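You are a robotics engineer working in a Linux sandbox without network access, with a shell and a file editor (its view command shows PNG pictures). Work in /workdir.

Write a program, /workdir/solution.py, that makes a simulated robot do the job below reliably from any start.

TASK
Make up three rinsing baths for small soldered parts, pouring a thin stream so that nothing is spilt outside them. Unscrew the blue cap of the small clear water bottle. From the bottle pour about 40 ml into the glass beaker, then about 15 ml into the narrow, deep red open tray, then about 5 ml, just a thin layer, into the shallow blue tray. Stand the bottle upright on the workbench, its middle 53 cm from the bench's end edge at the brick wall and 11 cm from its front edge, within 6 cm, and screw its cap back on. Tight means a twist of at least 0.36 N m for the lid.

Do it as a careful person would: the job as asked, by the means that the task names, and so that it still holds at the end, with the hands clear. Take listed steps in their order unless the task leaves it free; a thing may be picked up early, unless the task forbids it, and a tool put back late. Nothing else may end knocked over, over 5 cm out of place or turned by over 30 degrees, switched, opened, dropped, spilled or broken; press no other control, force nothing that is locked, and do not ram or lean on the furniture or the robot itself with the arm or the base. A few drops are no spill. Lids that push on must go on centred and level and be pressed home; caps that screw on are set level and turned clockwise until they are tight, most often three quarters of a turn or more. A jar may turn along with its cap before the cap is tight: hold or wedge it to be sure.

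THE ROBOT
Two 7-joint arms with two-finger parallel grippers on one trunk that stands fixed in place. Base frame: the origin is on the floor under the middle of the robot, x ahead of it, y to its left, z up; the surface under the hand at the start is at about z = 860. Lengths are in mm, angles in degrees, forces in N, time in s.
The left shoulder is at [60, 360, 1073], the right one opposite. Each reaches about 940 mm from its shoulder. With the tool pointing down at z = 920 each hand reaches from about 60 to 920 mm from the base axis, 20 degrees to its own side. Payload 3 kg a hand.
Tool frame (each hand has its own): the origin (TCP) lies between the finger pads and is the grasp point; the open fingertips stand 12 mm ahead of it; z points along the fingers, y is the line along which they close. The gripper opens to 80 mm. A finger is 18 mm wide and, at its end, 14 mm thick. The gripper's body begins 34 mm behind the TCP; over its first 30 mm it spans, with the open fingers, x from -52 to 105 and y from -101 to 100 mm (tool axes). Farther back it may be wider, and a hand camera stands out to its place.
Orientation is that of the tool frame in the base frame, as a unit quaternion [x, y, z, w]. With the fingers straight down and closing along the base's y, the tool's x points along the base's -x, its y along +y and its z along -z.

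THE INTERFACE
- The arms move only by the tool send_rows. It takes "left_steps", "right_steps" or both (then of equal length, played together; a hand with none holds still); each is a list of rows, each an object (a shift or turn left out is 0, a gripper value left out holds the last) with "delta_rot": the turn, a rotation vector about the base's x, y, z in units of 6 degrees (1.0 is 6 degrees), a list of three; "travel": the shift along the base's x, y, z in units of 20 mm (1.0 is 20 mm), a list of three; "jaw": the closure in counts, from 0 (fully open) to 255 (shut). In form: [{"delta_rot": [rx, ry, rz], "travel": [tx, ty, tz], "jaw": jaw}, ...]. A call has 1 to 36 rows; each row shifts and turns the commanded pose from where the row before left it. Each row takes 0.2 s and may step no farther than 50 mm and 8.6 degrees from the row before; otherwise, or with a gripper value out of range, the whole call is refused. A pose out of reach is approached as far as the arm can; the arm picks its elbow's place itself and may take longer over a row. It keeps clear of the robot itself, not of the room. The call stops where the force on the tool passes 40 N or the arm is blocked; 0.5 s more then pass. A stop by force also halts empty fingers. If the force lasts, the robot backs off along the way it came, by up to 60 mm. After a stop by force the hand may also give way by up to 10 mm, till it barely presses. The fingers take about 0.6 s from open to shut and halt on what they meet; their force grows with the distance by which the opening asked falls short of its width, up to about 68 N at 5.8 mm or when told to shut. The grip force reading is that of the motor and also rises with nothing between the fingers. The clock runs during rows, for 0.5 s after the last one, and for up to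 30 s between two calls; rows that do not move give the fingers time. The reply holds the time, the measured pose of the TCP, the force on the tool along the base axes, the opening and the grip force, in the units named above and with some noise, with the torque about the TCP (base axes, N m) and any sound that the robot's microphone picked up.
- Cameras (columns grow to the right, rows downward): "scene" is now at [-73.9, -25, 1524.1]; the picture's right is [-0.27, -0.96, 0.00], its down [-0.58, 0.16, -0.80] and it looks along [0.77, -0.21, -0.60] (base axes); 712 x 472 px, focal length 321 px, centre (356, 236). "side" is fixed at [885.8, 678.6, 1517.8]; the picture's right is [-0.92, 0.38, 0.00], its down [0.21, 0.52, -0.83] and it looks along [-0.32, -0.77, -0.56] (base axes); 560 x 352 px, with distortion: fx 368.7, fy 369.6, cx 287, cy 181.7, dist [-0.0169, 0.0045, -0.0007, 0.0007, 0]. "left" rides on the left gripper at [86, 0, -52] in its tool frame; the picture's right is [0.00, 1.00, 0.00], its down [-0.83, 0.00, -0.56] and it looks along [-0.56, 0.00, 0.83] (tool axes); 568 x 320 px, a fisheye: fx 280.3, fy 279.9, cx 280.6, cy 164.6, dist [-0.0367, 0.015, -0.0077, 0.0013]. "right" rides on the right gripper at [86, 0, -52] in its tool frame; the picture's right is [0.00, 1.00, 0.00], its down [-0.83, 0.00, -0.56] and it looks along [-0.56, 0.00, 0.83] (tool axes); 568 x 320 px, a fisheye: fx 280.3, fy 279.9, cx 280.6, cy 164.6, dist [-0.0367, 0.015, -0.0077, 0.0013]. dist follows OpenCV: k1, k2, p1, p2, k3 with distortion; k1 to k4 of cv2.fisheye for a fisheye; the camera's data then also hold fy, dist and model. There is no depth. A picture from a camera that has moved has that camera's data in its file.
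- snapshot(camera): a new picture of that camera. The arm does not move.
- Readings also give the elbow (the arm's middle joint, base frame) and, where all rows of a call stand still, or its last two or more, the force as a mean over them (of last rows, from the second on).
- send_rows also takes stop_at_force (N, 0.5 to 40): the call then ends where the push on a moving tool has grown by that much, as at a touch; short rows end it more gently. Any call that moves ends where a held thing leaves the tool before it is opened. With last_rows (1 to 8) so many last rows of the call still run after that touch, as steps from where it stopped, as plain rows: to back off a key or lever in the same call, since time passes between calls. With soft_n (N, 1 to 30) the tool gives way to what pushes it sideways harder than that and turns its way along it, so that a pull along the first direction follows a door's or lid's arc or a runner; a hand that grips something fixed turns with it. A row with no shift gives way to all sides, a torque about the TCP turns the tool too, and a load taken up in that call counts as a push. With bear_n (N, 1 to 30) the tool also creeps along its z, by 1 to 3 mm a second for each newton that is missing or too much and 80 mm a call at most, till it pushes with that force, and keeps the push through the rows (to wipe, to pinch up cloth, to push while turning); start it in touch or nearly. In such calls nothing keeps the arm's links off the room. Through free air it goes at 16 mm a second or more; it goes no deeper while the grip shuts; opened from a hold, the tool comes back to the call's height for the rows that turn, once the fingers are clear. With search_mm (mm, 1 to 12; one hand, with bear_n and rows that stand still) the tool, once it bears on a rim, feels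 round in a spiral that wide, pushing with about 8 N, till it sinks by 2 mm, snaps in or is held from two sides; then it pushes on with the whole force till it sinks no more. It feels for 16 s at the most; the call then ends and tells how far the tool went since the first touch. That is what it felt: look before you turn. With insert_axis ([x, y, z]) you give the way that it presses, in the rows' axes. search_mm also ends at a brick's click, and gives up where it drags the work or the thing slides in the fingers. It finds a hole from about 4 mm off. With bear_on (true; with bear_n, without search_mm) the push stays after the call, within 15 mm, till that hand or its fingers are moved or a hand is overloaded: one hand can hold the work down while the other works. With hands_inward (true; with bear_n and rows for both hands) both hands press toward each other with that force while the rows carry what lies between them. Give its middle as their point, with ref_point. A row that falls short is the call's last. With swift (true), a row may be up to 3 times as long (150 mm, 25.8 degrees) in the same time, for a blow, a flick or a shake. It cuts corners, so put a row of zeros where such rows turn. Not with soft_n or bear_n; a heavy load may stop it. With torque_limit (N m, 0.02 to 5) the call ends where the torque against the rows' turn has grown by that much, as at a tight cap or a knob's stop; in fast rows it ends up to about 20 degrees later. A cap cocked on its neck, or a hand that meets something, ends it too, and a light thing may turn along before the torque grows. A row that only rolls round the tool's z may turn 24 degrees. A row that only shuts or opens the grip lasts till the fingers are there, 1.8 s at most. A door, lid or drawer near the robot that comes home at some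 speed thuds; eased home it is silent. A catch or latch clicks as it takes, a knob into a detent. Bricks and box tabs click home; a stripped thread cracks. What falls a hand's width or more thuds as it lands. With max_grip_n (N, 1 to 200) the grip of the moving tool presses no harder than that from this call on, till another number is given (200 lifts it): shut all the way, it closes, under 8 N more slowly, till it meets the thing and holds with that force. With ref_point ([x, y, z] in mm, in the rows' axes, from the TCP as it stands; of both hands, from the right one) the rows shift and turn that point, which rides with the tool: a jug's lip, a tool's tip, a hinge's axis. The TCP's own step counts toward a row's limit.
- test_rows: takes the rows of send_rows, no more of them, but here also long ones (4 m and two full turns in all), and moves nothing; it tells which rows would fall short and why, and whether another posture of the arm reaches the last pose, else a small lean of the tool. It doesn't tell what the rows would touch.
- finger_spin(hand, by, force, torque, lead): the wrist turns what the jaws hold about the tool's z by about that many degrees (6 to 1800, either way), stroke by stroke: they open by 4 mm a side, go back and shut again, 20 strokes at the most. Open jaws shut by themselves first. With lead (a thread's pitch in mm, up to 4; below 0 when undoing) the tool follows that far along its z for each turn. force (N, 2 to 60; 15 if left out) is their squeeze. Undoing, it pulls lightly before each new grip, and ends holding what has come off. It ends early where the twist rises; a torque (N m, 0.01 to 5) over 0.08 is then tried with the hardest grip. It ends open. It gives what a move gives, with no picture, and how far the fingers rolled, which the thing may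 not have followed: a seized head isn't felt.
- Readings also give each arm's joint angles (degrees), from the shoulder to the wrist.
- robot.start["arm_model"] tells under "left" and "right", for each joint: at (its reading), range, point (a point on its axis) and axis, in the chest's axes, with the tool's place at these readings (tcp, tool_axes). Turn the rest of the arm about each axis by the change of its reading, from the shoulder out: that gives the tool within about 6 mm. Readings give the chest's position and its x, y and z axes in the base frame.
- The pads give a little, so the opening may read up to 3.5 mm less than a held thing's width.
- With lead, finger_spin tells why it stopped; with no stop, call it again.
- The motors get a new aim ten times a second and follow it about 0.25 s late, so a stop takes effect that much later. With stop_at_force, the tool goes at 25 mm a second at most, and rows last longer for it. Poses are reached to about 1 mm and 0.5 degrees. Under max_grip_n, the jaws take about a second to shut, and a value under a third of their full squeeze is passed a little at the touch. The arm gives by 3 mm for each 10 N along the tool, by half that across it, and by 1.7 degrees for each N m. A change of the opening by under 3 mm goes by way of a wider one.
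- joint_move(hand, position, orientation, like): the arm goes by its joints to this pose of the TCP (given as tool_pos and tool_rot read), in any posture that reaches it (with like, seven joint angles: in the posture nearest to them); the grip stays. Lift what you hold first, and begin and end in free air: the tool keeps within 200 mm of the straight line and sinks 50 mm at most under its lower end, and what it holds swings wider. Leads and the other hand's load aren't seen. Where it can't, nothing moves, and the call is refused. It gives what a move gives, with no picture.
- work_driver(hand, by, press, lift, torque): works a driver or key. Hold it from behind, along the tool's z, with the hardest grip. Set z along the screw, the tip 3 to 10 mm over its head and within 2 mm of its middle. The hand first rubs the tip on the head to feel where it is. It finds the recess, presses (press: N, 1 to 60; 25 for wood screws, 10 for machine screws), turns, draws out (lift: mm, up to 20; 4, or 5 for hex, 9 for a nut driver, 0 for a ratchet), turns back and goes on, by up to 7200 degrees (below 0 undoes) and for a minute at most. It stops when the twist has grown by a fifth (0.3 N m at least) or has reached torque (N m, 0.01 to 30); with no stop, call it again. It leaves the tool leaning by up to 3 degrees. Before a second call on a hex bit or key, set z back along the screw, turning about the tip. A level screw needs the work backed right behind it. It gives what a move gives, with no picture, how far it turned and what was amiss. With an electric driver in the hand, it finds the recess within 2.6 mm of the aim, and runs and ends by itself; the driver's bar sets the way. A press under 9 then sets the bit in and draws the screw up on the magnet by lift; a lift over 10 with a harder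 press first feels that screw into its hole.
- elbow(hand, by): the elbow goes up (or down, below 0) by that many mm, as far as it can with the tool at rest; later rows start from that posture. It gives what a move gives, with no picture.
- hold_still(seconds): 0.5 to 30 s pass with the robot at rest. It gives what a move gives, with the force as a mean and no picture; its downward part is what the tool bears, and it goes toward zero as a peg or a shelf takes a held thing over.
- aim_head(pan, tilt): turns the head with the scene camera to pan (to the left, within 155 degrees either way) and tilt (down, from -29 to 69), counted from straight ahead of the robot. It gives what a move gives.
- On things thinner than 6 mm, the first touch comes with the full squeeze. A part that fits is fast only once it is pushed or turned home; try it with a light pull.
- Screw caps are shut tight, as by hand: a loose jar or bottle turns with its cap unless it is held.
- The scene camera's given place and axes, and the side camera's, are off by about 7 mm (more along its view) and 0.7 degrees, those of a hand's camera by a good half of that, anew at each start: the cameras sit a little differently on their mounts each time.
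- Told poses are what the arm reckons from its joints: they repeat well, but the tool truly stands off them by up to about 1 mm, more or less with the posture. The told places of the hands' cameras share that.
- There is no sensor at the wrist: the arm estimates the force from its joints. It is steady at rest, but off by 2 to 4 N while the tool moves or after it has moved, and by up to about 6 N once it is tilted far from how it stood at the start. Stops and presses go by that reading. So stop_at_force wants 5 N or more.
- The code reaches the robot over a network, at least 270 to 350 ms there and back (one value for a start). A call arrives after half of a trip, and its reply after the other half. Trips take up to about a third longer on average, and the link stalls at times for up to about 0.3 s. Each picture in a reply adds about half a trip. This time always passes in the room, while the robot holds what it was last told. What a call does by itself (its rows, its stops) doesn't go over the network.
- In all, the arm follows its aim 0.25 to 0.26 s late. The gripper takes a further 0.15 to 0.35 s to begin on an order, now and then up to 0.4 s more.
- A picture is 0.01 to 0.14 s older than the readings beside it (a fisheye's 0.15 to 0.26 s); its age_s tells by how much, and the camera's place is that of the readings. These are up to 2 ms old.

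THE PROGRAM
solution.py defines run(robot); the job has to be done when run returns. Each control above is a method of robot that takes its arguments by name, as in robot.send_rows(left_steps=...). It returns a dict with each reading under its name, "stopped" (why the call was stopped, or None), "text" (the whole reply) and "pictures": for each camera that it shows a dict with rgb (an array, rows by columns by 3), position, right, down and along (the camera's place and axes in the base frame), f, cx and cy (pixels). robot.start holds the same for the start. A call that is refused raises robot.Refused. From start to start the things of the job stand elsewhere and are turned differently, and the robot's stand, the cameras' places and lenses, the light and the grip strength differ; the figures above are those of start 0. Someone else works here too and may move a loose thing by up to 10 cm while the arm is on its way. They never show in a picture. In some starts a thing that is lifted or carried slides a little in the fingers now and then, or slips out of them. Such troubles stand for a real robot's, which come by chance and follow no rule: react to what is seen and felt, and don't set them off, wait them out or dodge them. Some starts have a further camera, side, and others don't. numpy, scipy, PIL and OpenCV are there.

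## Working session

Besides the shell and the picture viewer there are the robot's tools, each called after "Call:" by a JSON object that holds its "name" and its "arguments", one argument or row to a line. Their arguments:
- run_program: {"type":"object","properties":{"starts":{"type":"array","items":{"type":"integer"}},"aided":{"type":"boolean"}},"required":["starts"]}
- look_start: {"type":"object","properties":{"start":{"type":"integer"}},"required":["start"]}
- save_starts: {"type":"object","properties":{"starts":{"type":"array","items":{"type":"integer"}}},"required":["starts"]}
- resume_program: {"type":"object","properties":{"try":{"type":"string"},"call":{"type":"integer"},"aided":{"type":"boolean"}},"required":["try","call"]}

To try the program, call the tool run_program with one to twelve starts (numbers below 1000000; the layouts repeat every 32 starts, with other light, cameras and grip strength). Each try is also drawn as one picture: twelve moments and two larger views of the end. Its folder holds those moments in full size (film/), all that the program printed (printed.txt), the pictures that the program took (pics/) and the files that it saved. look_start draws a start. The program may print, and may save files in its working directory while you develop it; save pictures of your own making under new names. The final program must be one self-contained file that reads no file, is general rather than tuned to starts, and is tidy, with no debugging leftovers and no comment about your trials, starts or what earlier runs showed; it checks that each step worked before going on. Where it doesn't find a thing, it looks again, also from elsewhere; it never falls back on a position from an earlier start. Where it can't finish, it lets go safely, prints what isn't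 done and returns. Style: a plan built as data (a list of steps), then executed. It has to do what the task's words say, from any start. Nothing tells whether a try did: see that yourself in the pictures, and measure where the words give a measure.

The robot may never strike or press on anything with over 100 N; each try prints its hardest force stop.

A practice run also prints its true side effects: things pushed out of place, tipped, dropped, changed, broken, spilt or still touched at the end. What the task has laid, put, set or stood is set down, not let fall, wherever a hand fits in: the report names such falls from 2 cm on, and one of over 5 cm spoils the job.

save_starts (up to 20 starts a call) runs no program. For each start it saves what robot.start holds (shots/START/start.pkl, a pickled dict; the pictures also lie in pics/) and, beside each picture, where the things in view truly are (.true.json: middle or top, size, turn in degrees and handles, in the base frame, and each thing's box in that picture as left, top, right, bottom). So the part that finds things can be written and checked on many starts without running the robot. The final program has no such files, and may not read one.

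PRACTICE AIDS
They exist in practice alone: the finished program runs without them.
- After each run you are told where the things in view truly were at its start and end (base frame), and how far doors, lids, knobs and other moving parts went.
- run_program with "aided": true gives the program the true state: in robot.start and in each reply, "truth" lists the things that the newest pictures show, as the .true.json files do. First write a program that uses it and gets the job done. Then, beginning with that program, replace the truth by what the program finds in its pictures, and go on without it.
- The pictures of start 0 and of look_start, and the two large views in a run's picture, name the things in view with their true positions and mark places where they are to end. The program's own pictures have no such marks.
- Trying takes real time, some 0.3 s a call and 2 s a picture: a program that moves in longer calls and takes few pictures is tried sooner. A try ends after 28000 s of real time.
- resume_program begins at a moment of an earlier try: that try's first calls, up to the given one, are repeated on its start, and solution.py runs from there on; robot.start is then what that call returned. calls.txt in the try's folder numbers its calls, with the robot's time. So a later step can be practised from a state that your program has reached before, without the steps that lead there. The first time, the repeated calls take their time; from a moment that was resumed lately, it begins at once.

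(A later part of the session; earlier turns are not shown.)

View /workdir/v/a.png

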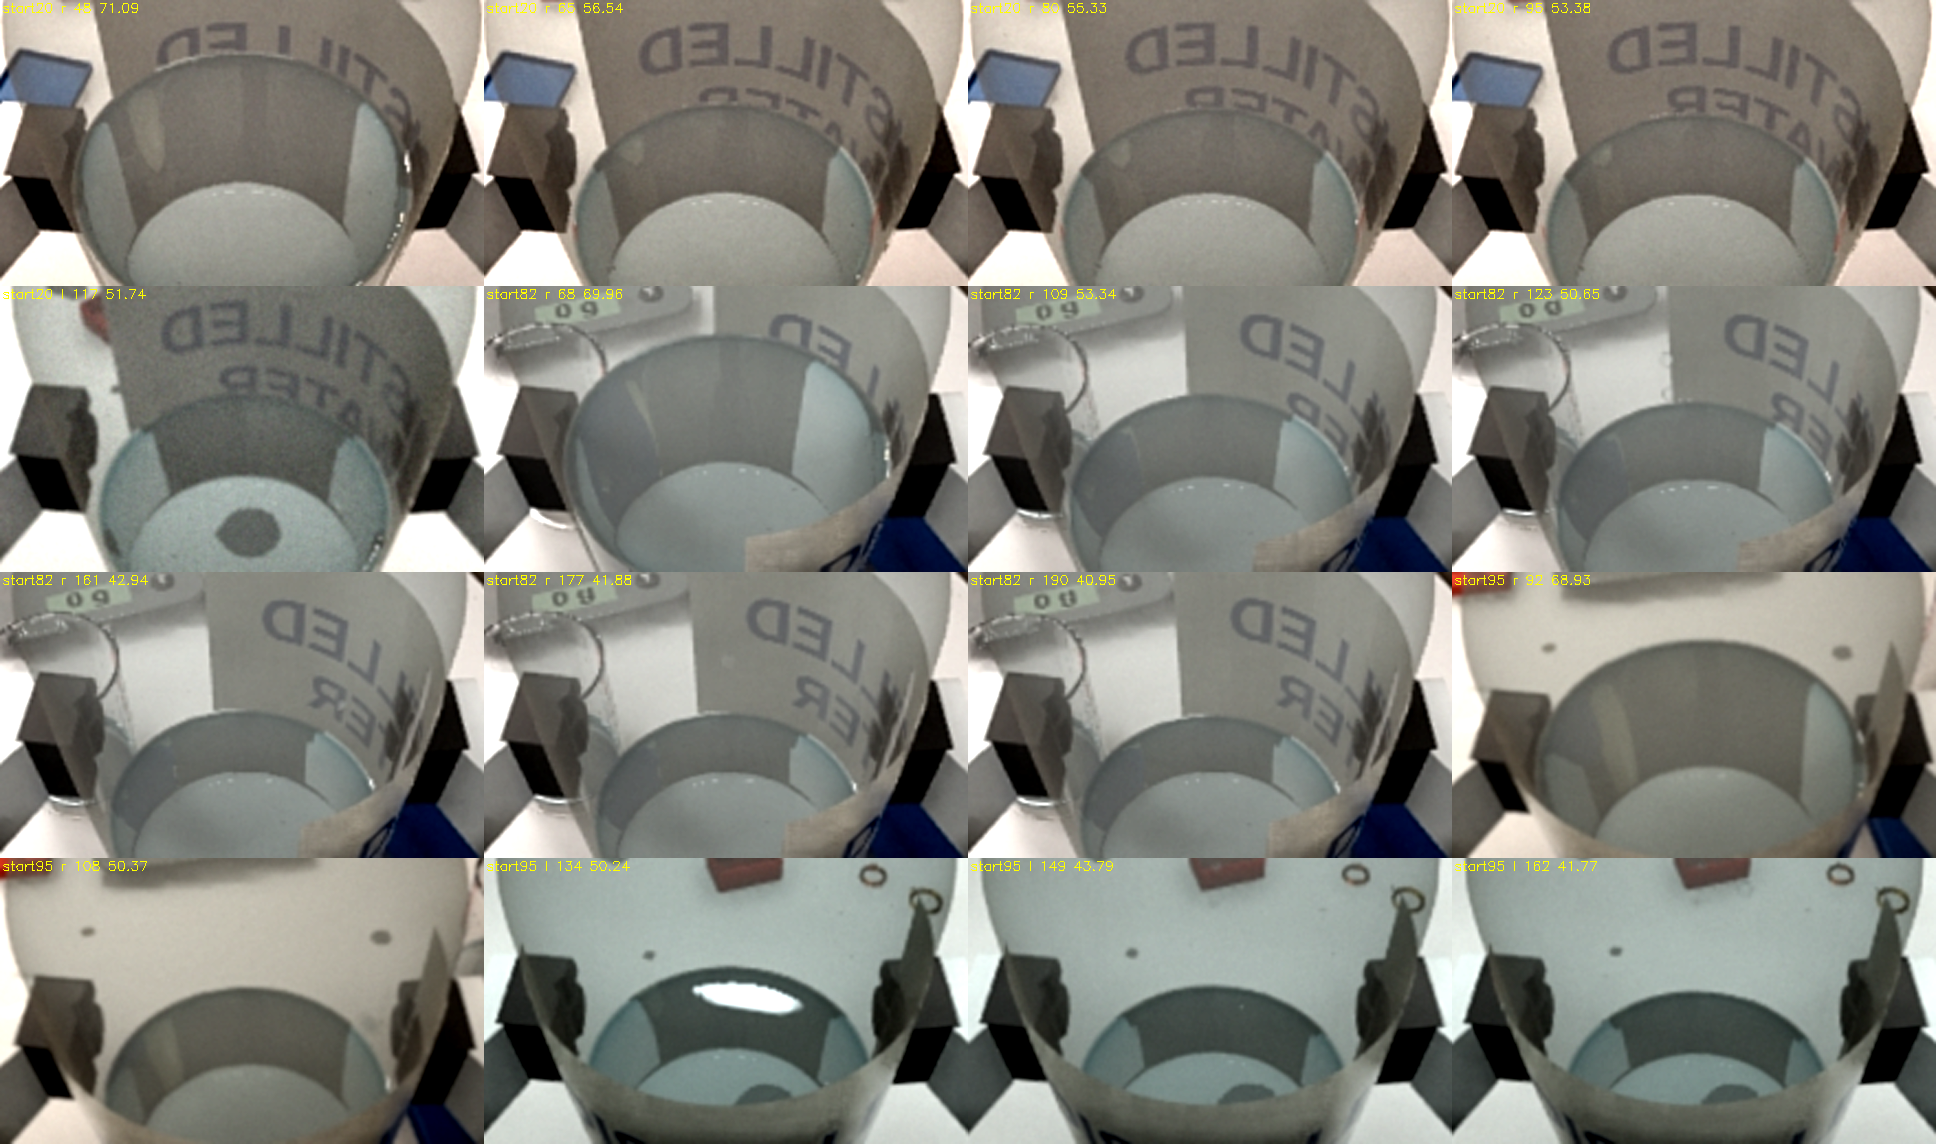

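```bash
cd /workdir && wc -l src/*.py dev/*.py
```

```text
   289 src/p1_core.py
   465 src/p2_vision.py
   210 src/p3_plan.py
   664 src/p4_job.py
   103 dev/base.py
    47 dev/cam.py
    11 dev/dbg.py
    21 dev/e1.py
    23 dev/e2.py
    29 dev/e3.py
    15 dev/e4.py
    25 dev/e5.py
    19 dev/e5b.py
    19 dev/e6.py
    24 dev/e7.py
    35 dev/e8.py
     6 dev/ed.py
    34 dev/fit1.py
    31 dev/gauges.py
    17 dev/lay.py
    17 dev/lib.py
   147 dev/mock.py
    30 dev/pours.py
    14 dev/ringlog.py
    23 dev/study.py
    27 dev/t1.py
    31 dev/t10.py
    10 dev/t11.py
    11 dev/t12.py
     8 dev/t13.py
    15 dev/t14.py
    24 dev/t2.py
     7 dev/t3.py
     8 dev/t4.py
    18 dev/t5.py
    13 dev/t6.py
    15 dev/t7.py
     5 dev/t8.py
     7 dev/t9.py
    86 dev/tail.py
    10 dev/x1.py
    21 dev/x2.py
  2634 total
```

```bash
cd /workdir && cat src/p1_core.py
```

```text
import copy
import math
from collections import Counter, namedtuple
from functools import cached_property

import cv2
import numpy as np
from scipy import ndimage
from scipy.optimize import least_squares
from scipy.spatial.transform import Rotation, Slerp

# ---------------------------------------------------------------- geometry (mm, degrees)

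BENCH_Z = 860.0
UP = np.array([0.0, 0.0, 1.0])
LEVEL = np.array([[0.0, 0, 1], [0, -1, 0], [1, 0, 0]])   # fingers ahead, camera on top


class Failed(Exception):
    """A step cannot be finished."""


def unit(v):
    v = np.asarray(v, float)
    return v / np.linalg.norm(v, axis=-1, keepdims=True)


def turn(axis, degrees):
    return Rotation.from_rotvec(unit(axis) * degrees, degrees=True).as_matrix()


def yaw(degrees):
    return turn(UP, degrees)


def pitch(degrees):
    return turn([0, 1, 0], degrees)


def heading(v):
    return math.degrees(math.atan2(v[1], v[0]))


def wrap(degrees, period=360.0):
    return (degrees + period / 2) % period - period / 2


def on_bench(xy, height=0.0):
    return np.array([xy[0], xy[1], BENCH_Z + height])


def rotation_between(a, b):
    return Rotation.from_matrix(b @ a.T).as_rotvec(degrees=True)


def circle(radius, z=0.0, n=48):
    a = np.linspace(0, 2 * np.pi, n, endpoint=False)
    return np.stack([radius * np.cos(a), radius * np.sin(a), np.full(n, float(z))], -1)


def drum(radius, bottom, top, n=48):
    return np.vstack([circle(radius, bottom, n), circle(radius, top, n)])


def grid(*axes):
    return np.stack(np.meshgrid(*axes, indexing="ij"), -1)


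class Pose:
    """Where the tool is and how it is turned: by heading, tilt and roll from LEVEL.

    Tilt 90 points the fingers down. The heading is not wrapped, so it also tells which way
    round the wrist has to go."""

    def __init__(self, place, heading, tilt, roll=0.0):
        self.place = np.asarray(place, float)
        self.angles = np.array([heading, tilt, roll], float)

    @cached_property
    def rot(self):
        return Rotation.from_euler("ZYZ", self.angles, degrees=True).as_matrix() @ LEVEL

    @property
    def height(self):
        return self.place[2] - BENCH_Z

    def shifted(self, by):
        return Pose(self.place + by, *self.angles)

    def backed(self, mm):
        return self.shifted(-mm * self.rot[:, 2])

    def at_height(self, height):
        return Pose(on_bench(self.place, height), *self.angles)

    def raised_to(self, height):
        return self.at_height(max(height, self.height))

    def turned(self, degrees):
        return Pose(self.place, *(self.angles + (degrees, 0, 0)))

    def carry(self, points):
        """Points of the tool frame in the base frame."""
        return self.place + points @ self.rot.T

    def steps_to(self, other, degrees, mm=np.inf):
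        count = math.ceil(max(np.abs(other.angles - self.angles).max() / degrees,
                              np.linalg.norm(other.place - self.place) / mm, 1e-6))
        return [Pose(self.place + s * (other.place - self.place),
                     *(self.angles + s * (other.angles - self.angles)))
                for s in np.arange(1, count + 1) / count]


def in_steps(poses, degrees, mm=np.inf):
    """The poses after the first, with more of them where they are far apart."""
    return [step for a, b in zip(poses, poses[1:]) for step in a.steps_to(b, degrees, mm)]


def resample(frames, mm, degrees):
    """Frames (place, rot) along a path, at most mm and degrees apart, in pieces of one call each."""
    places = np.array([place for place, _ in frames], float)
    turns = Rotation.from_matrix([rot for _, rot in frames])
    steps = np.maximum(np.linalg.norm(np.diff(places, axis=0), axis=1) / mm,
                       np.degrees((turns[1:] * turns[:-1].inv()).magnitude()) / degrees)
    along = np.r_[0.0, np.cumsum(steps + 1e-6)]
    between = Slerp(along, turns)
    count = math.ceil(along[-1] / 32)
    length = along[-1] / count
    rows = np.arange(math.ceil(length) + (2 if length > 1 else 0))
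    speed = np.minimum(1.0, np.minimum(rows + 1, len(rows) - rows) / 3)
    pieces = []
    for k in range(count):
        s = np.minimum((k + np.cumsum(speed) / speed.sum()) * length, along[-1])
        xyz = np.stack([np.interp(s, along, c) for c in places.T], -1)
        pieces.append(list(zip(xyz, between(s).as_matrix())))
    return pieces


# ---------------------------------------------------------------- the robot

class Link:
    """The robot's controls, and the newest value of each reading."""

    def __init__(self, robot):
        self.robot = robot
        self.now = dict(robot.start)

    def call(self, control, **arguments):
        try:
            reply = getattr(self.robot, control)(**arguments)
        except self.robot.Refused as refusal:
            raise Failed(f"{control} was refused: {refusal}") from refusal
        self.now.update(reply)
        return reply

    def wait(self, seconds):
        self.call("hold_still", seconds=seconds)


class Arm:
    """One arm: its readings, its moves and its camera."""

    def __init__(self, link, name):
        self.link, self.name = link, name
        self.side = 1 if name == "left" else -1
        self.shoulder = np.array(link.now["chest position"]) + link.now["arm_model"][name]["point"][0]
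        self.rest = Pose((430, 460 * self.side, 1230), 90 * self.side, 90)
        self.aside = Pose((600, 500 * self.side, 1130), 46 * self.side, 0)    # with the bottle in the hand
        self.aim = self.frame                                  # what the rows start from
        self.at = Pose(self.aim[0], 180 * self.side, 90)       # what the plans start from
        self.mount = np.zeros(4)

    def reading(self, what):
        return np.array(self.link.now[f"{self.name}_{what}"], float)

    @property
    def frame(self):
        return self.reading("tool_pos"), Rotation.from_quat(self.reading("tool_rot")).as_matrix()

    @property
    def height(self):
        return self.frame[0][2] - BENCH_Z

    @property
    def tilt(self):
        return math.degrees(math.acos(np.clip(self.frame[1][2, 0], -1, 1)))

    @property
    def opening(self):
        return float(self.reading("grip_width"))

    def holds(self, width):
        return abs(self.opening - width) < 3

    def bearing(self, point):
        return heading(np.asarray(point)[:2] - self.shoulder[:2])

    def slack(self, pose):
        """About how many mm of reach the arm has left in this pose."""
        wrist = pose.backed(210).place - self.shoulder
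        return 715 + 90 * np.linalg.norm(np.cross(unit(wrist), pose.rot[:, 2])) - np.linalg.norm(wrist)

    def route(self, poses, degrees):
        """The way through these poses in small steps, drawn in wherever it would swing out of reach."""
        steps = []
        for start, end in zip((self.at,) + poses, poses):
            wanted = min(25, self.slack(start), self.slack(end))
            for step in start.steps_to(end, degrees):
                inward = -yaw(self.bearing(step.place))[:, 0]
                steps.append(step.shifted(1.1 * max(wanted - self.slack(step), 0) * inward))
        return steps

    def rows(self, frames):
        return [{"travel": ((b[0] - a[0]) / 20).tolist(),
                 "delta_rot": (rotation_between(a[1], b[1]) / 6).tolist()}
                for a, b in zip([self.aim] + frames, frames)]

    def can_follow(self, *poses):
        rows = self.rows([(p.place, p.rot) for p in self.route(poses, 20)])
        reply = self.link.call("test_rows", **{f"{self.name}_steps": rows})
        return not any("fall short" in key for key in reply)

    def send(self, frames, opening=None, **options):
        """One call through these frames, the jaws going first. Returns why it stopped, or None."""
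        rows = self.rows(frames)
        if opening is not None:
            rows.insert(0, {"jaw": int(round(255 * (1 - opening / 80)))})
        stopped = self.link.call("send_rows", **{f"{self.name}_steps": rows}, **options)["stopped"]
        if stopped or "bear_n" in options:
            self.aim = self.frame
        elif frames:
            self.aim = frames[-1]
            if not self.is_near(self.aim, 12, 5):
                self.aim, stopped = self.frame, "it fell short"
        return stopped

    def follow(self, *poses, mm=45.0, degrees=8.0, opening=None, **options):
        """Goes along a path. Returns why it was stopped, or None."""
        path = self.route(poses, 5)
        for piece in resample([self.aim] + [(p.place, p.rot) for p in path], mm, degrees):
            stopped = self.send(piece, opening, **options)
            opening = None
            if stopped:
                self.take_stock(*path)
                return stopped
        self.at = poses[-1]
        return None

    def take_stock(self, *path):
        """Goes on from where the tool has got to."""
        place, rot = self.aim = self.frame
        nearest = min((self.at,) + path, key=lambda p: np.linalg.norm(p.rot - rot))
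        self.at = Pose(place, *nearest.angles).turned(rotation_between(nearest.rot, rot)[2])

    def is_near(self, frame, mm, degrees):
        place, rot = self.frame
        return np.linalg.norm(place - frame[0]) < mm and np.linalg.norm(rotation_between(rot, frame[1])) < degrees

    def go(self, *poses, **options):
        """Goes along a path through free air, and has to arrive."""
        stopped = self.follow(*poses, **options)
        if stopped:
            raise Failed(f"the {self.name} arm was stopped on its way: {stopped}")
        if not self.is_near(self.aim, 1.5, 0.6):
            self.aim = self.frame

    def settle(self, pose, mm=1.0, degrees=0.5):
        """Comes closely to a pose that is near."""
        self.at = pose
        for _ in range(3):
            if self.is_near((pose.place, pose.rot), mm, degrees):
                return
            place, rot = self.frame
            self.aim = (pose.place + 0.75 * (place - pose.place), rot)
            self.go(pose, mm=8, degrees=3)

    def lower(self, mm, force=6.0):
        """Goes down till something bears, by so many mm at most. Tells whether it did."""
        return bool(self.follow(self.at.shifted(-mm * UP), mm=3, stop_at_force=force))

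    def open(self, opening=80.0):
        self.send([], opening)

    def grip(self, force):
        self.send([], 0.0, max_grip_n=force)
        return self.opening

    def look(self):
        return View(self.link.call("snapshot", camera=self.name)["pictures"][self.name], self.mount)
```

```bash
cd /workdir && cat src/p2_vision.py
```

```text
# ---------------------------------------------------------------- pictures

CAMERA_PLACE = np.array([86.3, 0.0, -52.3])      # in the tool frame
CAMERA_AXES = np.array([[0, 1, 0], [-0.82686, 0, -0.56241], [-0.56241, 0, 0.82686]])


class View:
    """A picture from a hand's fisheye camera, and where that camera and its tool stood."""

    def __init__(self, picture, mount=(0.0, 0.0, 0.0, 0.0)):
        self.picture = picture
        told = np.array([picture["right"], picture["down"], picture["along"]], float)
        self.place = np.array(picture["position"], float) + np.asarray(mount[:3]) @ told
        self.axes = turn(UP, mount[3]) @ told
        rot = Rotation.from_matrix(told.T @ CAMERA_AXES).as_matrix()
        self.tool = (picture["position"] - rot @ CAMERA_PLACE, rot)
        self.focal = np.array([picture["f"], picture["fy"]], float)
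        self.centre = np.array([picture["cx"], picture["cy"]], float)
        self.lens = np.r_[np.array(picture["dist"][:4])[::-1], 1.0]
        self.size = np.array(picture["rgb"].shape[1::-1])
        self.hidden = np.zeros(self.size[::-1], np.uint8)

    @cached_property
    def rgb(self):
        """The picture, with the colour cast of its bright parts taken out."""
        rgb = self.picture["rgb"].astype(np.float32)
        top = rgb.max(-1)
        pale = (top > 0.5 * np.percentile(top, 90)) & (top < 250) & (rgb.min(-1) > 0.72 * top)
        if pale.sum() < 500:
            return rgb
        cast = np.median(rgb[pale] / top[pale, None], axis=0)
        return rgb * (cast.mean() / cast).astype(np.float32)

    @cached_property
    def light(self):
        return np.log(self.picture["rgb"].astype(np.float32).mean(-1) + 10)

    def tint(self, colour, blur=0.6):
        """How red or blue each pixel is, whatever its brightness: 0 for grey."""
        rgb = cv2.GaussianBlur(self.rgb, (0, 0), blur)
        return excess(rgb, colour) / (rgb.sum(-1) + 40)

    def pixels(self, points):
        seen = (np.asarray(points, float) - self.place) @ self.axes.T
        off = np.hypot(seen[..., 0], seen[..., 1]) + 1e-9
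        angle = np.arctan2(off, seen[..., 2])
        scale = angle * np.polyval(self.lens, np.minimum(angle, 1.2) ** 2) / off
        return seen[..., :2] * scale[..., None] * self.focal + self.centre

    def rays(self, pixels):
        flat = (np.asarray(pixels, float) - self.centre) / self.focal
        off = np.linalg.norm(flat, axis=-1, keepdims=True) + 1e-9
        angle = off
        for _ in range(6):
            angle = off / np.polyval(self.lens, angle ** 2)
        return np.concatenate([flat * np.sin(angle) / off, np.cos(angle)], -1) @ self.axes

    def meet(self, ray, height):
        """Where a ray from the camera is this high over the bench."""
        return self.place + ray * (BENCH_Z + height - self.place[2]) / ray[2]

    def holds(self, pixels, margin=2):
        inside = ((pixels >= margin) & (pixels < self.size - 1 - margin)).all(-1)
        inside &= np.linalg.norm((pixels - self.centre) / self.focal, axis=-1) < 1.0
        return inside & (sample(self.hidden, pixels) == 0)

    def outline(self, points):
        return cv2.convexHull(self.pixels(points).astype(np.float32))[:, 0]

    def without(self, *bodies):
        """The same view, less what these convex bodies (points in the tool frame) cover."""
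        view, (place, rot) = copy.copy(self), self.tool
        view.hidden = self.hidden.copy()
        for body in bodies:
            cv2.fillConvexPoly(view.hidden, self.outline(place + body @ rot.T).round().astype(np.int32), 1)
        return view

    def sample(self, image, points):
        return sample(image, self.pixels(points))


def sample(image, pixels):
    values = ndimage.map_coordinates(image, pixels.reshape(-1, 2).T[::-1], order=1, mode="nearest")
    return values.reshape(pixels.shape[:-1])


def peak(values):
    """The place of the greatest value, to a fraction of a step."""
    i = int(np.clip(np.argmax(values), 1, len(values) - 2))
    before, here, after = values[i - 1:i + 2]
    return i + float(np.clip(0.5 * (after - before) / max(2 * here - before - after, 1e-9), -1, 1))


# ---------------------------------------------------------------- a hand's camera on its mount

PAD_HALF, PAD_TIP, PAD_ROOT, PAD_THICK = 9.0, 10.2, -4.5, 9.0


def pad_edges(opening):
    """Points on the outline of the two dark finger pads, and their outward ways (tool frame)."""
    points, outward = [], []
    for side in (-1, 1):
        inner, outer = side * opening / 2, side * (opening / 2 + PAD_THICK)
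        for s in np.linspace(0.2, 0.8, 7):
            y, z = inner + s * (outer - inner), PAD_ROOT + s * (PAD_TIP - PAD_ROOT)
            points += [(PAD_HALF, y, PAD_TIP), (-PAD_HALF, y, PAD_ROOT), (PAD_HALF, outer, z)]
            outward += [(0, 0, 1), (0, 0, -1), (0, side, 0)]
    return np.array(points), np.array(outward, float)


def find_mount(pictures, opening=80.0):
    """How the camera sits off its told place (shift and roll), from the pads in its pictures."""
    pose = View(pictures[-1]).tool
    lights = [View(picture).light for picture in pictures]
    light = cv2.GaussianBlur(np.max(lights, axis=0), (0, 0), 0.8)
    points, outward = pad_edges(opening)
    points, outward = pose[0] + points @ pose[1].T, outward @ pose[1].T

    def outline(mount):
        view = View(pictures[-1], mount)
        at = view.pixels(points)
        return at, unit(view.pixels(points + outward) - at)

    best = (-np.inf, None)
    shifts = grid(np.arange(-40, 41, 1.5), np.arange(-40, 41, 1.5)).reshape(-1, 1, 2)
    for depth in np.arange(-21, 22, 1.5):
        at, out = outline((0, 0, depth, 0))
        step = sample(light, at + 2 * out + shifts) - sample(light, at - 2 * out + shifts)
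        score = np.clip(step, -0.3, 0.5).mean(1)
        best = max(best, (score.max(), at + shifts[score.argmax()]), key=lambda item: item[0])
    mount = least_squares(lambda m: (outline(m)[0] - best[1]).ravel(), np.zeros(4)).x
    offsets = np.arange(-3, 3.1, 0.5)
    for _ in range(3):
        at, out = outline(mount)
        seen = at[:, 1] < len(light) - 4
        across = sample(np.exp(light), at[:, None] + offsets[:, None] * out[:, None])
        edge = at + out * np.array([[offsets[0] + 0.5 * peak(np.gradient(a))] for a in across])
        fit = least_squares(lambda m: ((outline(m)[0] - edge) * out).sum(1) * seen, mount,
                            loss="soft_l1", f_scale=0.4)
        mount = fit.x
    worst_edge = np.median(np.abs(fit.fun).reshape(2, -1, 3), axis=1).max()
    return mount if best[0] > 0.25 and worst_edge < 1.2 else None


# ---------------------------------------------------------------- the bench

class Bench:
    """The bench top's frame: depth from its front edge, and distance from its end at the wall."""

    def __init__(self, corner, angle):
        self.corner, self.angle = np.asarray(corner, float), angle
        self.axes = yaw(angle)[:2, :2]

    def point(self, local, height=0.0):
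        xy = self.corner + np.asarray(local, float) @ self.axes.T
        return np.concatenate([xy, np.full(xy.shape[:-1] + (1,), BENCH_Z + height)], -1)

    def local(self, points):
        return (np.asarray(points, float)[..., :2] - self.corner) @ self.axes


def edge_points(view, lines):
    """Where each line of points first passes from the dark beyond the bench on to its white top."""
    pixels = view.pixels(lines)
    grey = sample(view.rgb.min(-1), pixels)
    seen = view.holds(pixels)
    white = np.percentile(grey[seen], 85) if seen.any() else 255
    found = []
    for line, values, ok in zip(lines, grey, seen):
        run = np.convolve((values > 0.62 * white) & ok, np.ones(20), "valid") == 20
        i = int(run.argmax())
        if run.any() and i > 16 and ok[i - 16] and values[i - 16:i - 8].min() < 0.55 * white:
            top = np.median(values[i + 8:i + 20])
            found.append(line[i + int(np.argmax(values[i:] > 0.87 * top)) - 1, :2])
    return np.reshape(found, (-1, 2))


def front_edge(view):
    """Slope and offset (x against y) of the bench's front edge, or None."""
    lines = Bench((0, 0), 0).point(grid(np.arange(-500, 600, 15), np.arange(350, 900, 2))[..., ::-1])
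    x, y = edge_points(view, lines).T
    if len(x) < 20:
        return None
    fit = least_squares(lambda p: p[0] * y + p[1] - x, (0.0, np.median(x)), loss="cauchy",
                        f_scale=2, x_scale=(0.01, 1))
    return fit.x if (np.abs(fit.fun) < 5).sum() >= 20 else None


def end_edge(view, bench):
    """How far along the front edge the bench ends, or None."""
    lines = bench.point(grid(np.arange(130, 400, 8), np.arange(-850, -100, 2)))
    ends = bench.local(edge_points(view, lines))[:, 1]
    agree = np.abs(ends[:, None] - ends) < 6
    if len(ends) == 0 or agree.sum(1).max() < 10:
        return None
    return float(np.median(ends[agree[agree.sum(1).argmax()]]))


def find_bench(views):
    lines = [line for line in map(front_edge, views) if line is not None]
    if not lines:
        return None
    slope, offset = np.mean(lines, axis=0)
    bench = Bench((offset, 0), -math.degrees(math.atan(slope)))
    ends = [end for end in (end_edge(view, bench) for view in views) if end is not None]
    if not ends:
        return None
    end = np.mean([end for end in ends if end < min(ends) + 25])
    return Bench(bench.point((0, end))[:2], bench.angle)


# ---------------------------------------------------------------- the things

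def block(length, width, height):
    return np.array([(x * length / 2, y * width / 2, z * height)
                     for x in (-1, 1) for y in (-1, 1) for z in (0, 1)])


RING_Z, LIP_Z, CAP_Z = 131.3, 148.0, 135.0      # over the bottle's foot
BEAKER_RADIUS, BEAKER_HEIGHT = 35.0, 95.0
RING_CORE, RING_TUBE, INNER_RADIUS = 13.65, 1.0, 26.5
RING = drum(RING_CORE + RING_TUBE, -0.7, 0.7)
CAP = np.vstack([drum(15.2, 1.0, 15.0), drum(14.4, 0.0, 16.0)])

Shape = namedtuple("Shape", "colour points turns")
SHAPES = {
    "red tray": Shape("red", block(50, 34, 20), True),
    "blue tray": Shape("blue", block(60, 50, 8), True),
    "capped bottle": Shape("blue", np.vstack([CAP + CAP_Z * UP, RING + RING_Z * UP]), False),
    "open bottle": Shape("blue", RING + RING_Z * UP, False),
    "cap": Shape("blue", CAP, False),
}
Sighting = namedtuple("Sighting", "xy angle doubt")


class Patch:
    """A coloured patch in a picture, held as how far its outline reaches in each direction."""

    ways = circle(1.0, n=36)[:, :2]

    def __init__(self, view, outline):
        self.view = view
        self.whole = bool(view.holds(outline).all())
        rays = view.rays(outline)
        self.ray = unit(rays.mean(0))
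        sideways = unit(np.cross(self.ray, view.axes[1]))
        self.axes = np.array([sideways, np.cross(self.ray, sideways), self.ray])
        self.reach = self.support(view.place + rays)

    def support(self, points):
        seen = (points - self.view.place) @ self.axes.T
        return ((seen[:, :2] / np.maximum(seen[:, 2:], 1e-3)) @ self.ways.T).max(0)

    def facing(self, direction, degrees):
        """Which of the directions lie within so many degrees of this one in space."""
        return self.ways @ unit(self.axes[:2] @ direction) > math.cos(math.radians(degrees))

    def misfit(self, points):
        """By how many pixels a body's outline differs from the patch's, in each direction."""
        return (self.support(points) - self.reach) * self.view.focal[0]


def excess(rgb, colour):
    """By how much red or blue outweighs the other colours."""
    r, g, b = np.moveaxis(rgb, -1, 0)
    return b - r if colour == "blue" else r - np.maximum(g, b)


def patches(view, colour):
    rgb = cv2.GaussianBlur(view.rgb, (0, 0), 0.6)
    labels, _ = ndimage.label(view.tint(colour) > 0.09)
    for i, box in enumerate(ndimage.find_objects(labels), 1):
        box = tuple(slice(max(s.start - 4, 0), s.stop + 4) for s in box)
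        mine = labels[box] == i
        if mine.sum() < 40:
            continue
        amount = excess(rgb[box], colour)
        full = ndimage.maximum_filter(np.where(mine, amount, 0), 7)
        share = np.where(ndimage.binary_dilation(mine, iterations=3), amount / (full + 1e-9), 0)
        fine = cv2.resize(share, None, fx=4, fy=4, interpolation=cv2.INTER_LINEAR)
        dots = cv2.findNonZero((fine > 0.5).astype(np.uint8))
        yield Patch(view, (cv2.convexHull(dots)[:, 0] - 1.5) / 4 + (box[1].start, box[0].start))


def fit_shape(patch, name):
    """Where the thing stands if this patch is its outline, or None if it cannot be."""
    shape, view = SHAPES[name], patch.view
    height = shape.points[:, 2].mean()
    if not patch.whole or patch.ray[2] > -0.15:
        return None
    start = view.meet(patch.ray, height)
    pixel = np.linalg.norm(start - view.place) / view.focal[0]
    used = patch.facing(-UP, 115) if name == "open bottle" else slice(None)

    def misfit(p):
        return patch.misfit(shape.points @ yaw(p[2]).T + on_bench(p[:2]))[used] + p[3]

    if abs(misfit((*start[:2], 0, 0)).mean()) * pixel > 8:
        return None
    fits = [least_squares(misfit, (*start[:2], angle, 0), loss="soft_l1", f_scale=0.7)
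            for angle in ((0, 45, 90, 135) if shape.turns else (0,))]
    fit = min(fits, key=lambda f: f.cost)
    rough, swollen = np.sqrt(np.mean(fit.fun ** 2)) * pixel, abs(fit.x[3] + 1.3) * pixel
    if rough > 0.6 + 0.5 * pixel or swollen > 1.2 + 1.3 * pixel:
        return None
    return Sighting(fit.x[:2], wrap(fit.x[2], 180), (pixel + rough) / -patch.ray[2])


def rim_share(view, centre):
    """How much of the beaker's rim shows as a thin dark line, if that is its centre."""
    rings = centre + (BEAKER_RADIUS + np.arange(-4.5, 4.6, 0.5))[:, None, None] * circle(1.0, n=72)
    light = ndimage.gaussian_filter1d(view.sample(view.light, rings), 0.7, axis=1, mode="wrap")
    dark = np.minimum(light[:3].mean(0), light[-3:].mean(0)) - light[7:12].min(0) > 0.04
    return (dark & view.holds(view.pixels(rings[9]))).mean()


def find_beaker(view, bench, zone, least=0.62):
    """The beaker's thin dark rim, as the best circle of its size at its height."""
    reach = int(BEAKER_RADIUS) + 8
    local = grid(np.arange(zone[0] - reach, zone[1] + reach), np.arange(zone[2] - reach, zone[3] + reach))
    pixels = view.pixels(bench.point(local, BEAKER_HEIGHT))
    seen = view.holds(pixels).astype(np.float32)
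    light = sample(view.light, pixels)
    uu, vv, uv = (ndimage.gaussian_filter(light, 1.5, order) for order in ((2, 0), (0, 2), (1, 1)))
    weight = seen / (np.sqrt(uu ** 2 + vv ** 2 + 2 * uv ** 2) + 0.004)
    du, dv = np.moveaxis(grid(np.arange(-reach, reach + 1.0), np.arange(-reach, reach + 1.0)), -1, 0)
    radius = np.hypot(du, dv) + 1e-9
    rim = np.exp(-0.5 * ((radius - BEAKER_RADIUS) / 0.9) ** 2)
    rim = rim / rim.sum() / radius ** 2
    score = sum(cv2.filter2D((part * weight).astype(np.float32), -1, (rim * way).astype(np.float32))
                for part, way in ((uu, du * du), (vv, dv * dv), (uv, 2 * du * dv)))
    score = score[reach:-reach, reach:-reach]
    tops = sorted(np.argwhere(score == ndimage.maximum_filter(score, 15)), key=lambda top: -score[tuple(top)])
    centres = [bench.point((zone[0] + i, zone[2] + j), BEAKER_HEIGHT) for i, j in tops[:5]]
    share, centre = max(((rim_share(view, centre), centre) for centre in centres), key=lambda item: item[0])
    way = centre - view.place
    if share < least:
        return None
    return Sighting(centre[:2], 0.0, way @ way / view.focal[0] / -way[2] / share ** 2)


def find_thing(view, name, bench, zone):
    """The best sighting of a thing within a zone (depth from, to; distance from, to), or None."""
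    if name == "beaker":
        return find_beaker(view, bench, zone)
    found = []
    for form in ("capped bottle", "open bottle") if name == "bottle" else (name,):
        for patch in patches(view, SHAPES[form].colour):
            depth, distance = bench.local(view.meet(patch.ray, SHAPES[form].points[:, 2].mean()))
            if zone[0] <= depth <= zone[1] and zone[2] <= distance <= zone[3]:
                found.append(fit_shape(patch, form))
    return min(filter(None, found), key=lambda sighting: sighting.doubt, default=None)


def shows_bath(view, name, sighting, ring):
    """Whether a bath is at its place, as seen through the neck of the bottle (ring: tool frame)."""
    if name == "beaker":
        seen = find_beaker(view, Bench(sighting.xy, 0), (-15, 15, -15, 15), least=0.36)
        return bool(seen) and np.linalg.norm(seen.xy - sighting.xy) < 8
    shape, middle = SHAPES[name], on_bench(sighting.xy)
    corners = view.outline(middle + shape.points @ yaw(sighting.angle).T)
    sides = np.roll(corners, -1, axis=0) - corners
    edge = np.vstack([corner + np.outer(np.arange(3, length - 3, 4) / length, side)
                      for corner, side, length in zip(corners, sides, np.linalg.norm(sides, axis=1))])
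    outward = unit(np.gradient(edge, axis=0))[:, ::-1] * (1, -1)
    hoop = ring + circle(RING_CORE) @ LEVEL
    view = view.without(*(point + 2.0 * np.vstack([np.eye(3), -np.eye(3)]) for point in hoop))
    shifts = grid(np.arange(-90, 91, 3), np.arange(-90, 91, 3)).reshape(-1, 1, 2)
    inside, outside = edge - 3 * outward + shifts, edge + 4 * outward + shifts
    tint = view.tint(shape.colour, 1.5)
    steps = np.clip((sample(tint, inside) - sample(tint, outside)) / 0.02, -1, 1)
    score = (steps * (view.holds(inside) & view.holds(outside))).mean(1)
    pixel = np.linalg.norm(middle - view.place) / view.focal[0]
    return score.max() > 0.35 and np.linalg.norm(shifts[score.argmax()]) * pixel < 7


def find_ring(view, near, axis, spread, standing=False):
    """Where the blue ring on the bottle's neck is, within spread of near, or None.

    The ring of a standing bottle is looked for at the height of near alone."""
    toward = unit(np.cross(np.cross(axis, view.place - near), axis))
    radial = Rotation.from_rotvec(np.outer(np.linspace(-72, 72, 25), axis), degrees=True).apply(toward)
    pixel = np.linalg.norm(near - view.place) / view.focal[0]
    across = np.arange(-spread, spread + pixel, min(2 * pixel, 0.7)) / pixel
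    if standing:
        ways, shifts = np.eye(3)[:2], grid(across, [0.0])
        depths = np.outer(across * pixel, toward)
    else:
        ways, shifts = np.eye(3), grid(across, across)
        count = 2 * math.ceil(spread / (60 * pixel ** 2)) + 1
        depths = np.outer(np.linspace(-spread, spread, count), unit(near - view.place))
    shifts = shifts.reshape(-1, 1, 2)

    def outline(offset, beyond=0.0):
        core = near + offset + RING_CORE * radial
        outward = unit(np.cross(core - view.place, np.cross(axis, radial)))
        return view.pixels(core + (RING_TUBE + beyond) * outward)

    tint = view.tint("blue", 1.0)
    best = (-np.inf, None)
    for depth in depths:
        inside, *outside = (sample(tint, outline(depth, beyond) + shifts)
                            for beyond in (-0.7, 0.5 + 1.5 * pixel, 3.0, 4.5))
        score = np.clip(inside - np.maximum(np.max(outside, axis=0), 0), -0.1, 0.2).mean(1)
        best = max(best, (score.max(), outline(depth) + shifts[score.argmax()]), key=lambda item: item[0])
    if best[0] < 0.04:
        return None
    fit = least_squares(lambda p: (outline(p @ ways) - best[1]).ravel(), np.zeros(len(ways)))
    offsets = np.arange(-3, 3.1, 0.25)
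    channels = cv2.split(cv2.GaussianBlur(view.rgb, (0, 0), 0.7))
    for _ in range(3):
        at = outline(fit.x @ ways)
        out = unit(outline(fit.x @ ways, 1.0) - at)
        colours = np.array([sample(c, at[:, None] + offsets[:, None] * out[:, None]) for c in channels])
        steep = np.linalg.norm(ndimage.gaussian_filter1d(colours, 2, order=1, mode="nearest"), axis=0)
        steep *= np.gradient(colours[2] - colours[0], axis=1) < 0
        edge = at + out * np.array([[offsets[0] + 0.25 * peak(row)] for row in steep])
        fit = least_squares(lambda p: ((outline(p @ ways) - edge) * out).sum(1), fit.x,
                            loss="cauchy", f_scale=0.3)
    return near + fit.x @ ways if np.median(np.abs(fit.fun)) < 0.45 else None


def find_neck(view, xy, spread=10.0):
    """The standing bottle near xy, by its ring alone, or None."""
    near = on_bench(xy, RING_Z)
    way = near - view.place
    if unit(way)[2] > -0.2 or not view.holds(view.pixels(near), 20):
        return None
    ring = find_ring(view, near, UP, spread, standing=True)
    return None if ring is None else Sighting(ring[:2], 0.0, way @ way / view.focal[0] / -way[2])


def shows_cap(view, ring, over):
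    """Whether the held bottle's cap is seen so many mm over its ring (tool frame)."""
    place, rot = view.tool
    spots = circle(14.8, over) @ LEVEL
    spots = ring + spots[spots[:, 2] < -12]
    return np.median(view.sample(view.tint("blue"), place + spots @ rot.T)) > 0.12


def cap_pixels(view):
    """Which pixels the cap between the fingers covers."""
    place, rot = view.tool
    pixels = grid(*map(np.arange, view.size)).swapaxes(0, 1)
    near = np.linalg.norm(pixels - view.pixels(place + 7 * rot[:, 2]), axis=-1) < 48
    return ndimage.binary_erosion(near & (view.tint("blue") > 0.12))


def find_level(view, ring, axis, lowest, highest):
    """How high the water stands in the held bottle, from its greenish edge on the far wall."""
    away = unit(np.cross(np.cross(axis, ring - view.place), axis))
    around = Rotation.from_rotvec(np.outer(np.arange(-50, 51), axis), degrees=True).apply(away)
    wall = ring + INNER_RADIUS * (around - np.outer(around[:, 2] / axis[2], axis))
    heights = np.arange(lowest - 3, highest + 3, 0.2)
    green = np.log((view.rgb[..., 1] + 10) / (view.rgb[..., 0] + 10))
    green = view.sample(green, wall + (heights - RING_Z)[:, None, None] * axis)
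    steps = -ndimage.gaussian_filter(green, (4, 2), order=(1, 0))
    coloured = np.abs(ndimage.gaussian_filter(green, 2) - np.median(green)) > 0.2
    steps[ndimage.maximum_filter(coloured, (25, 9))] = 0
    middle = np.sort(steps[15:-15], axis=1)[:, 15:-25].mean(1)
    if middle.max() < 0.0012 or middle.argmax() in (0, len(middle) - 1):
        return None
    return heights[15] + 0.2 * peak(middle)
```

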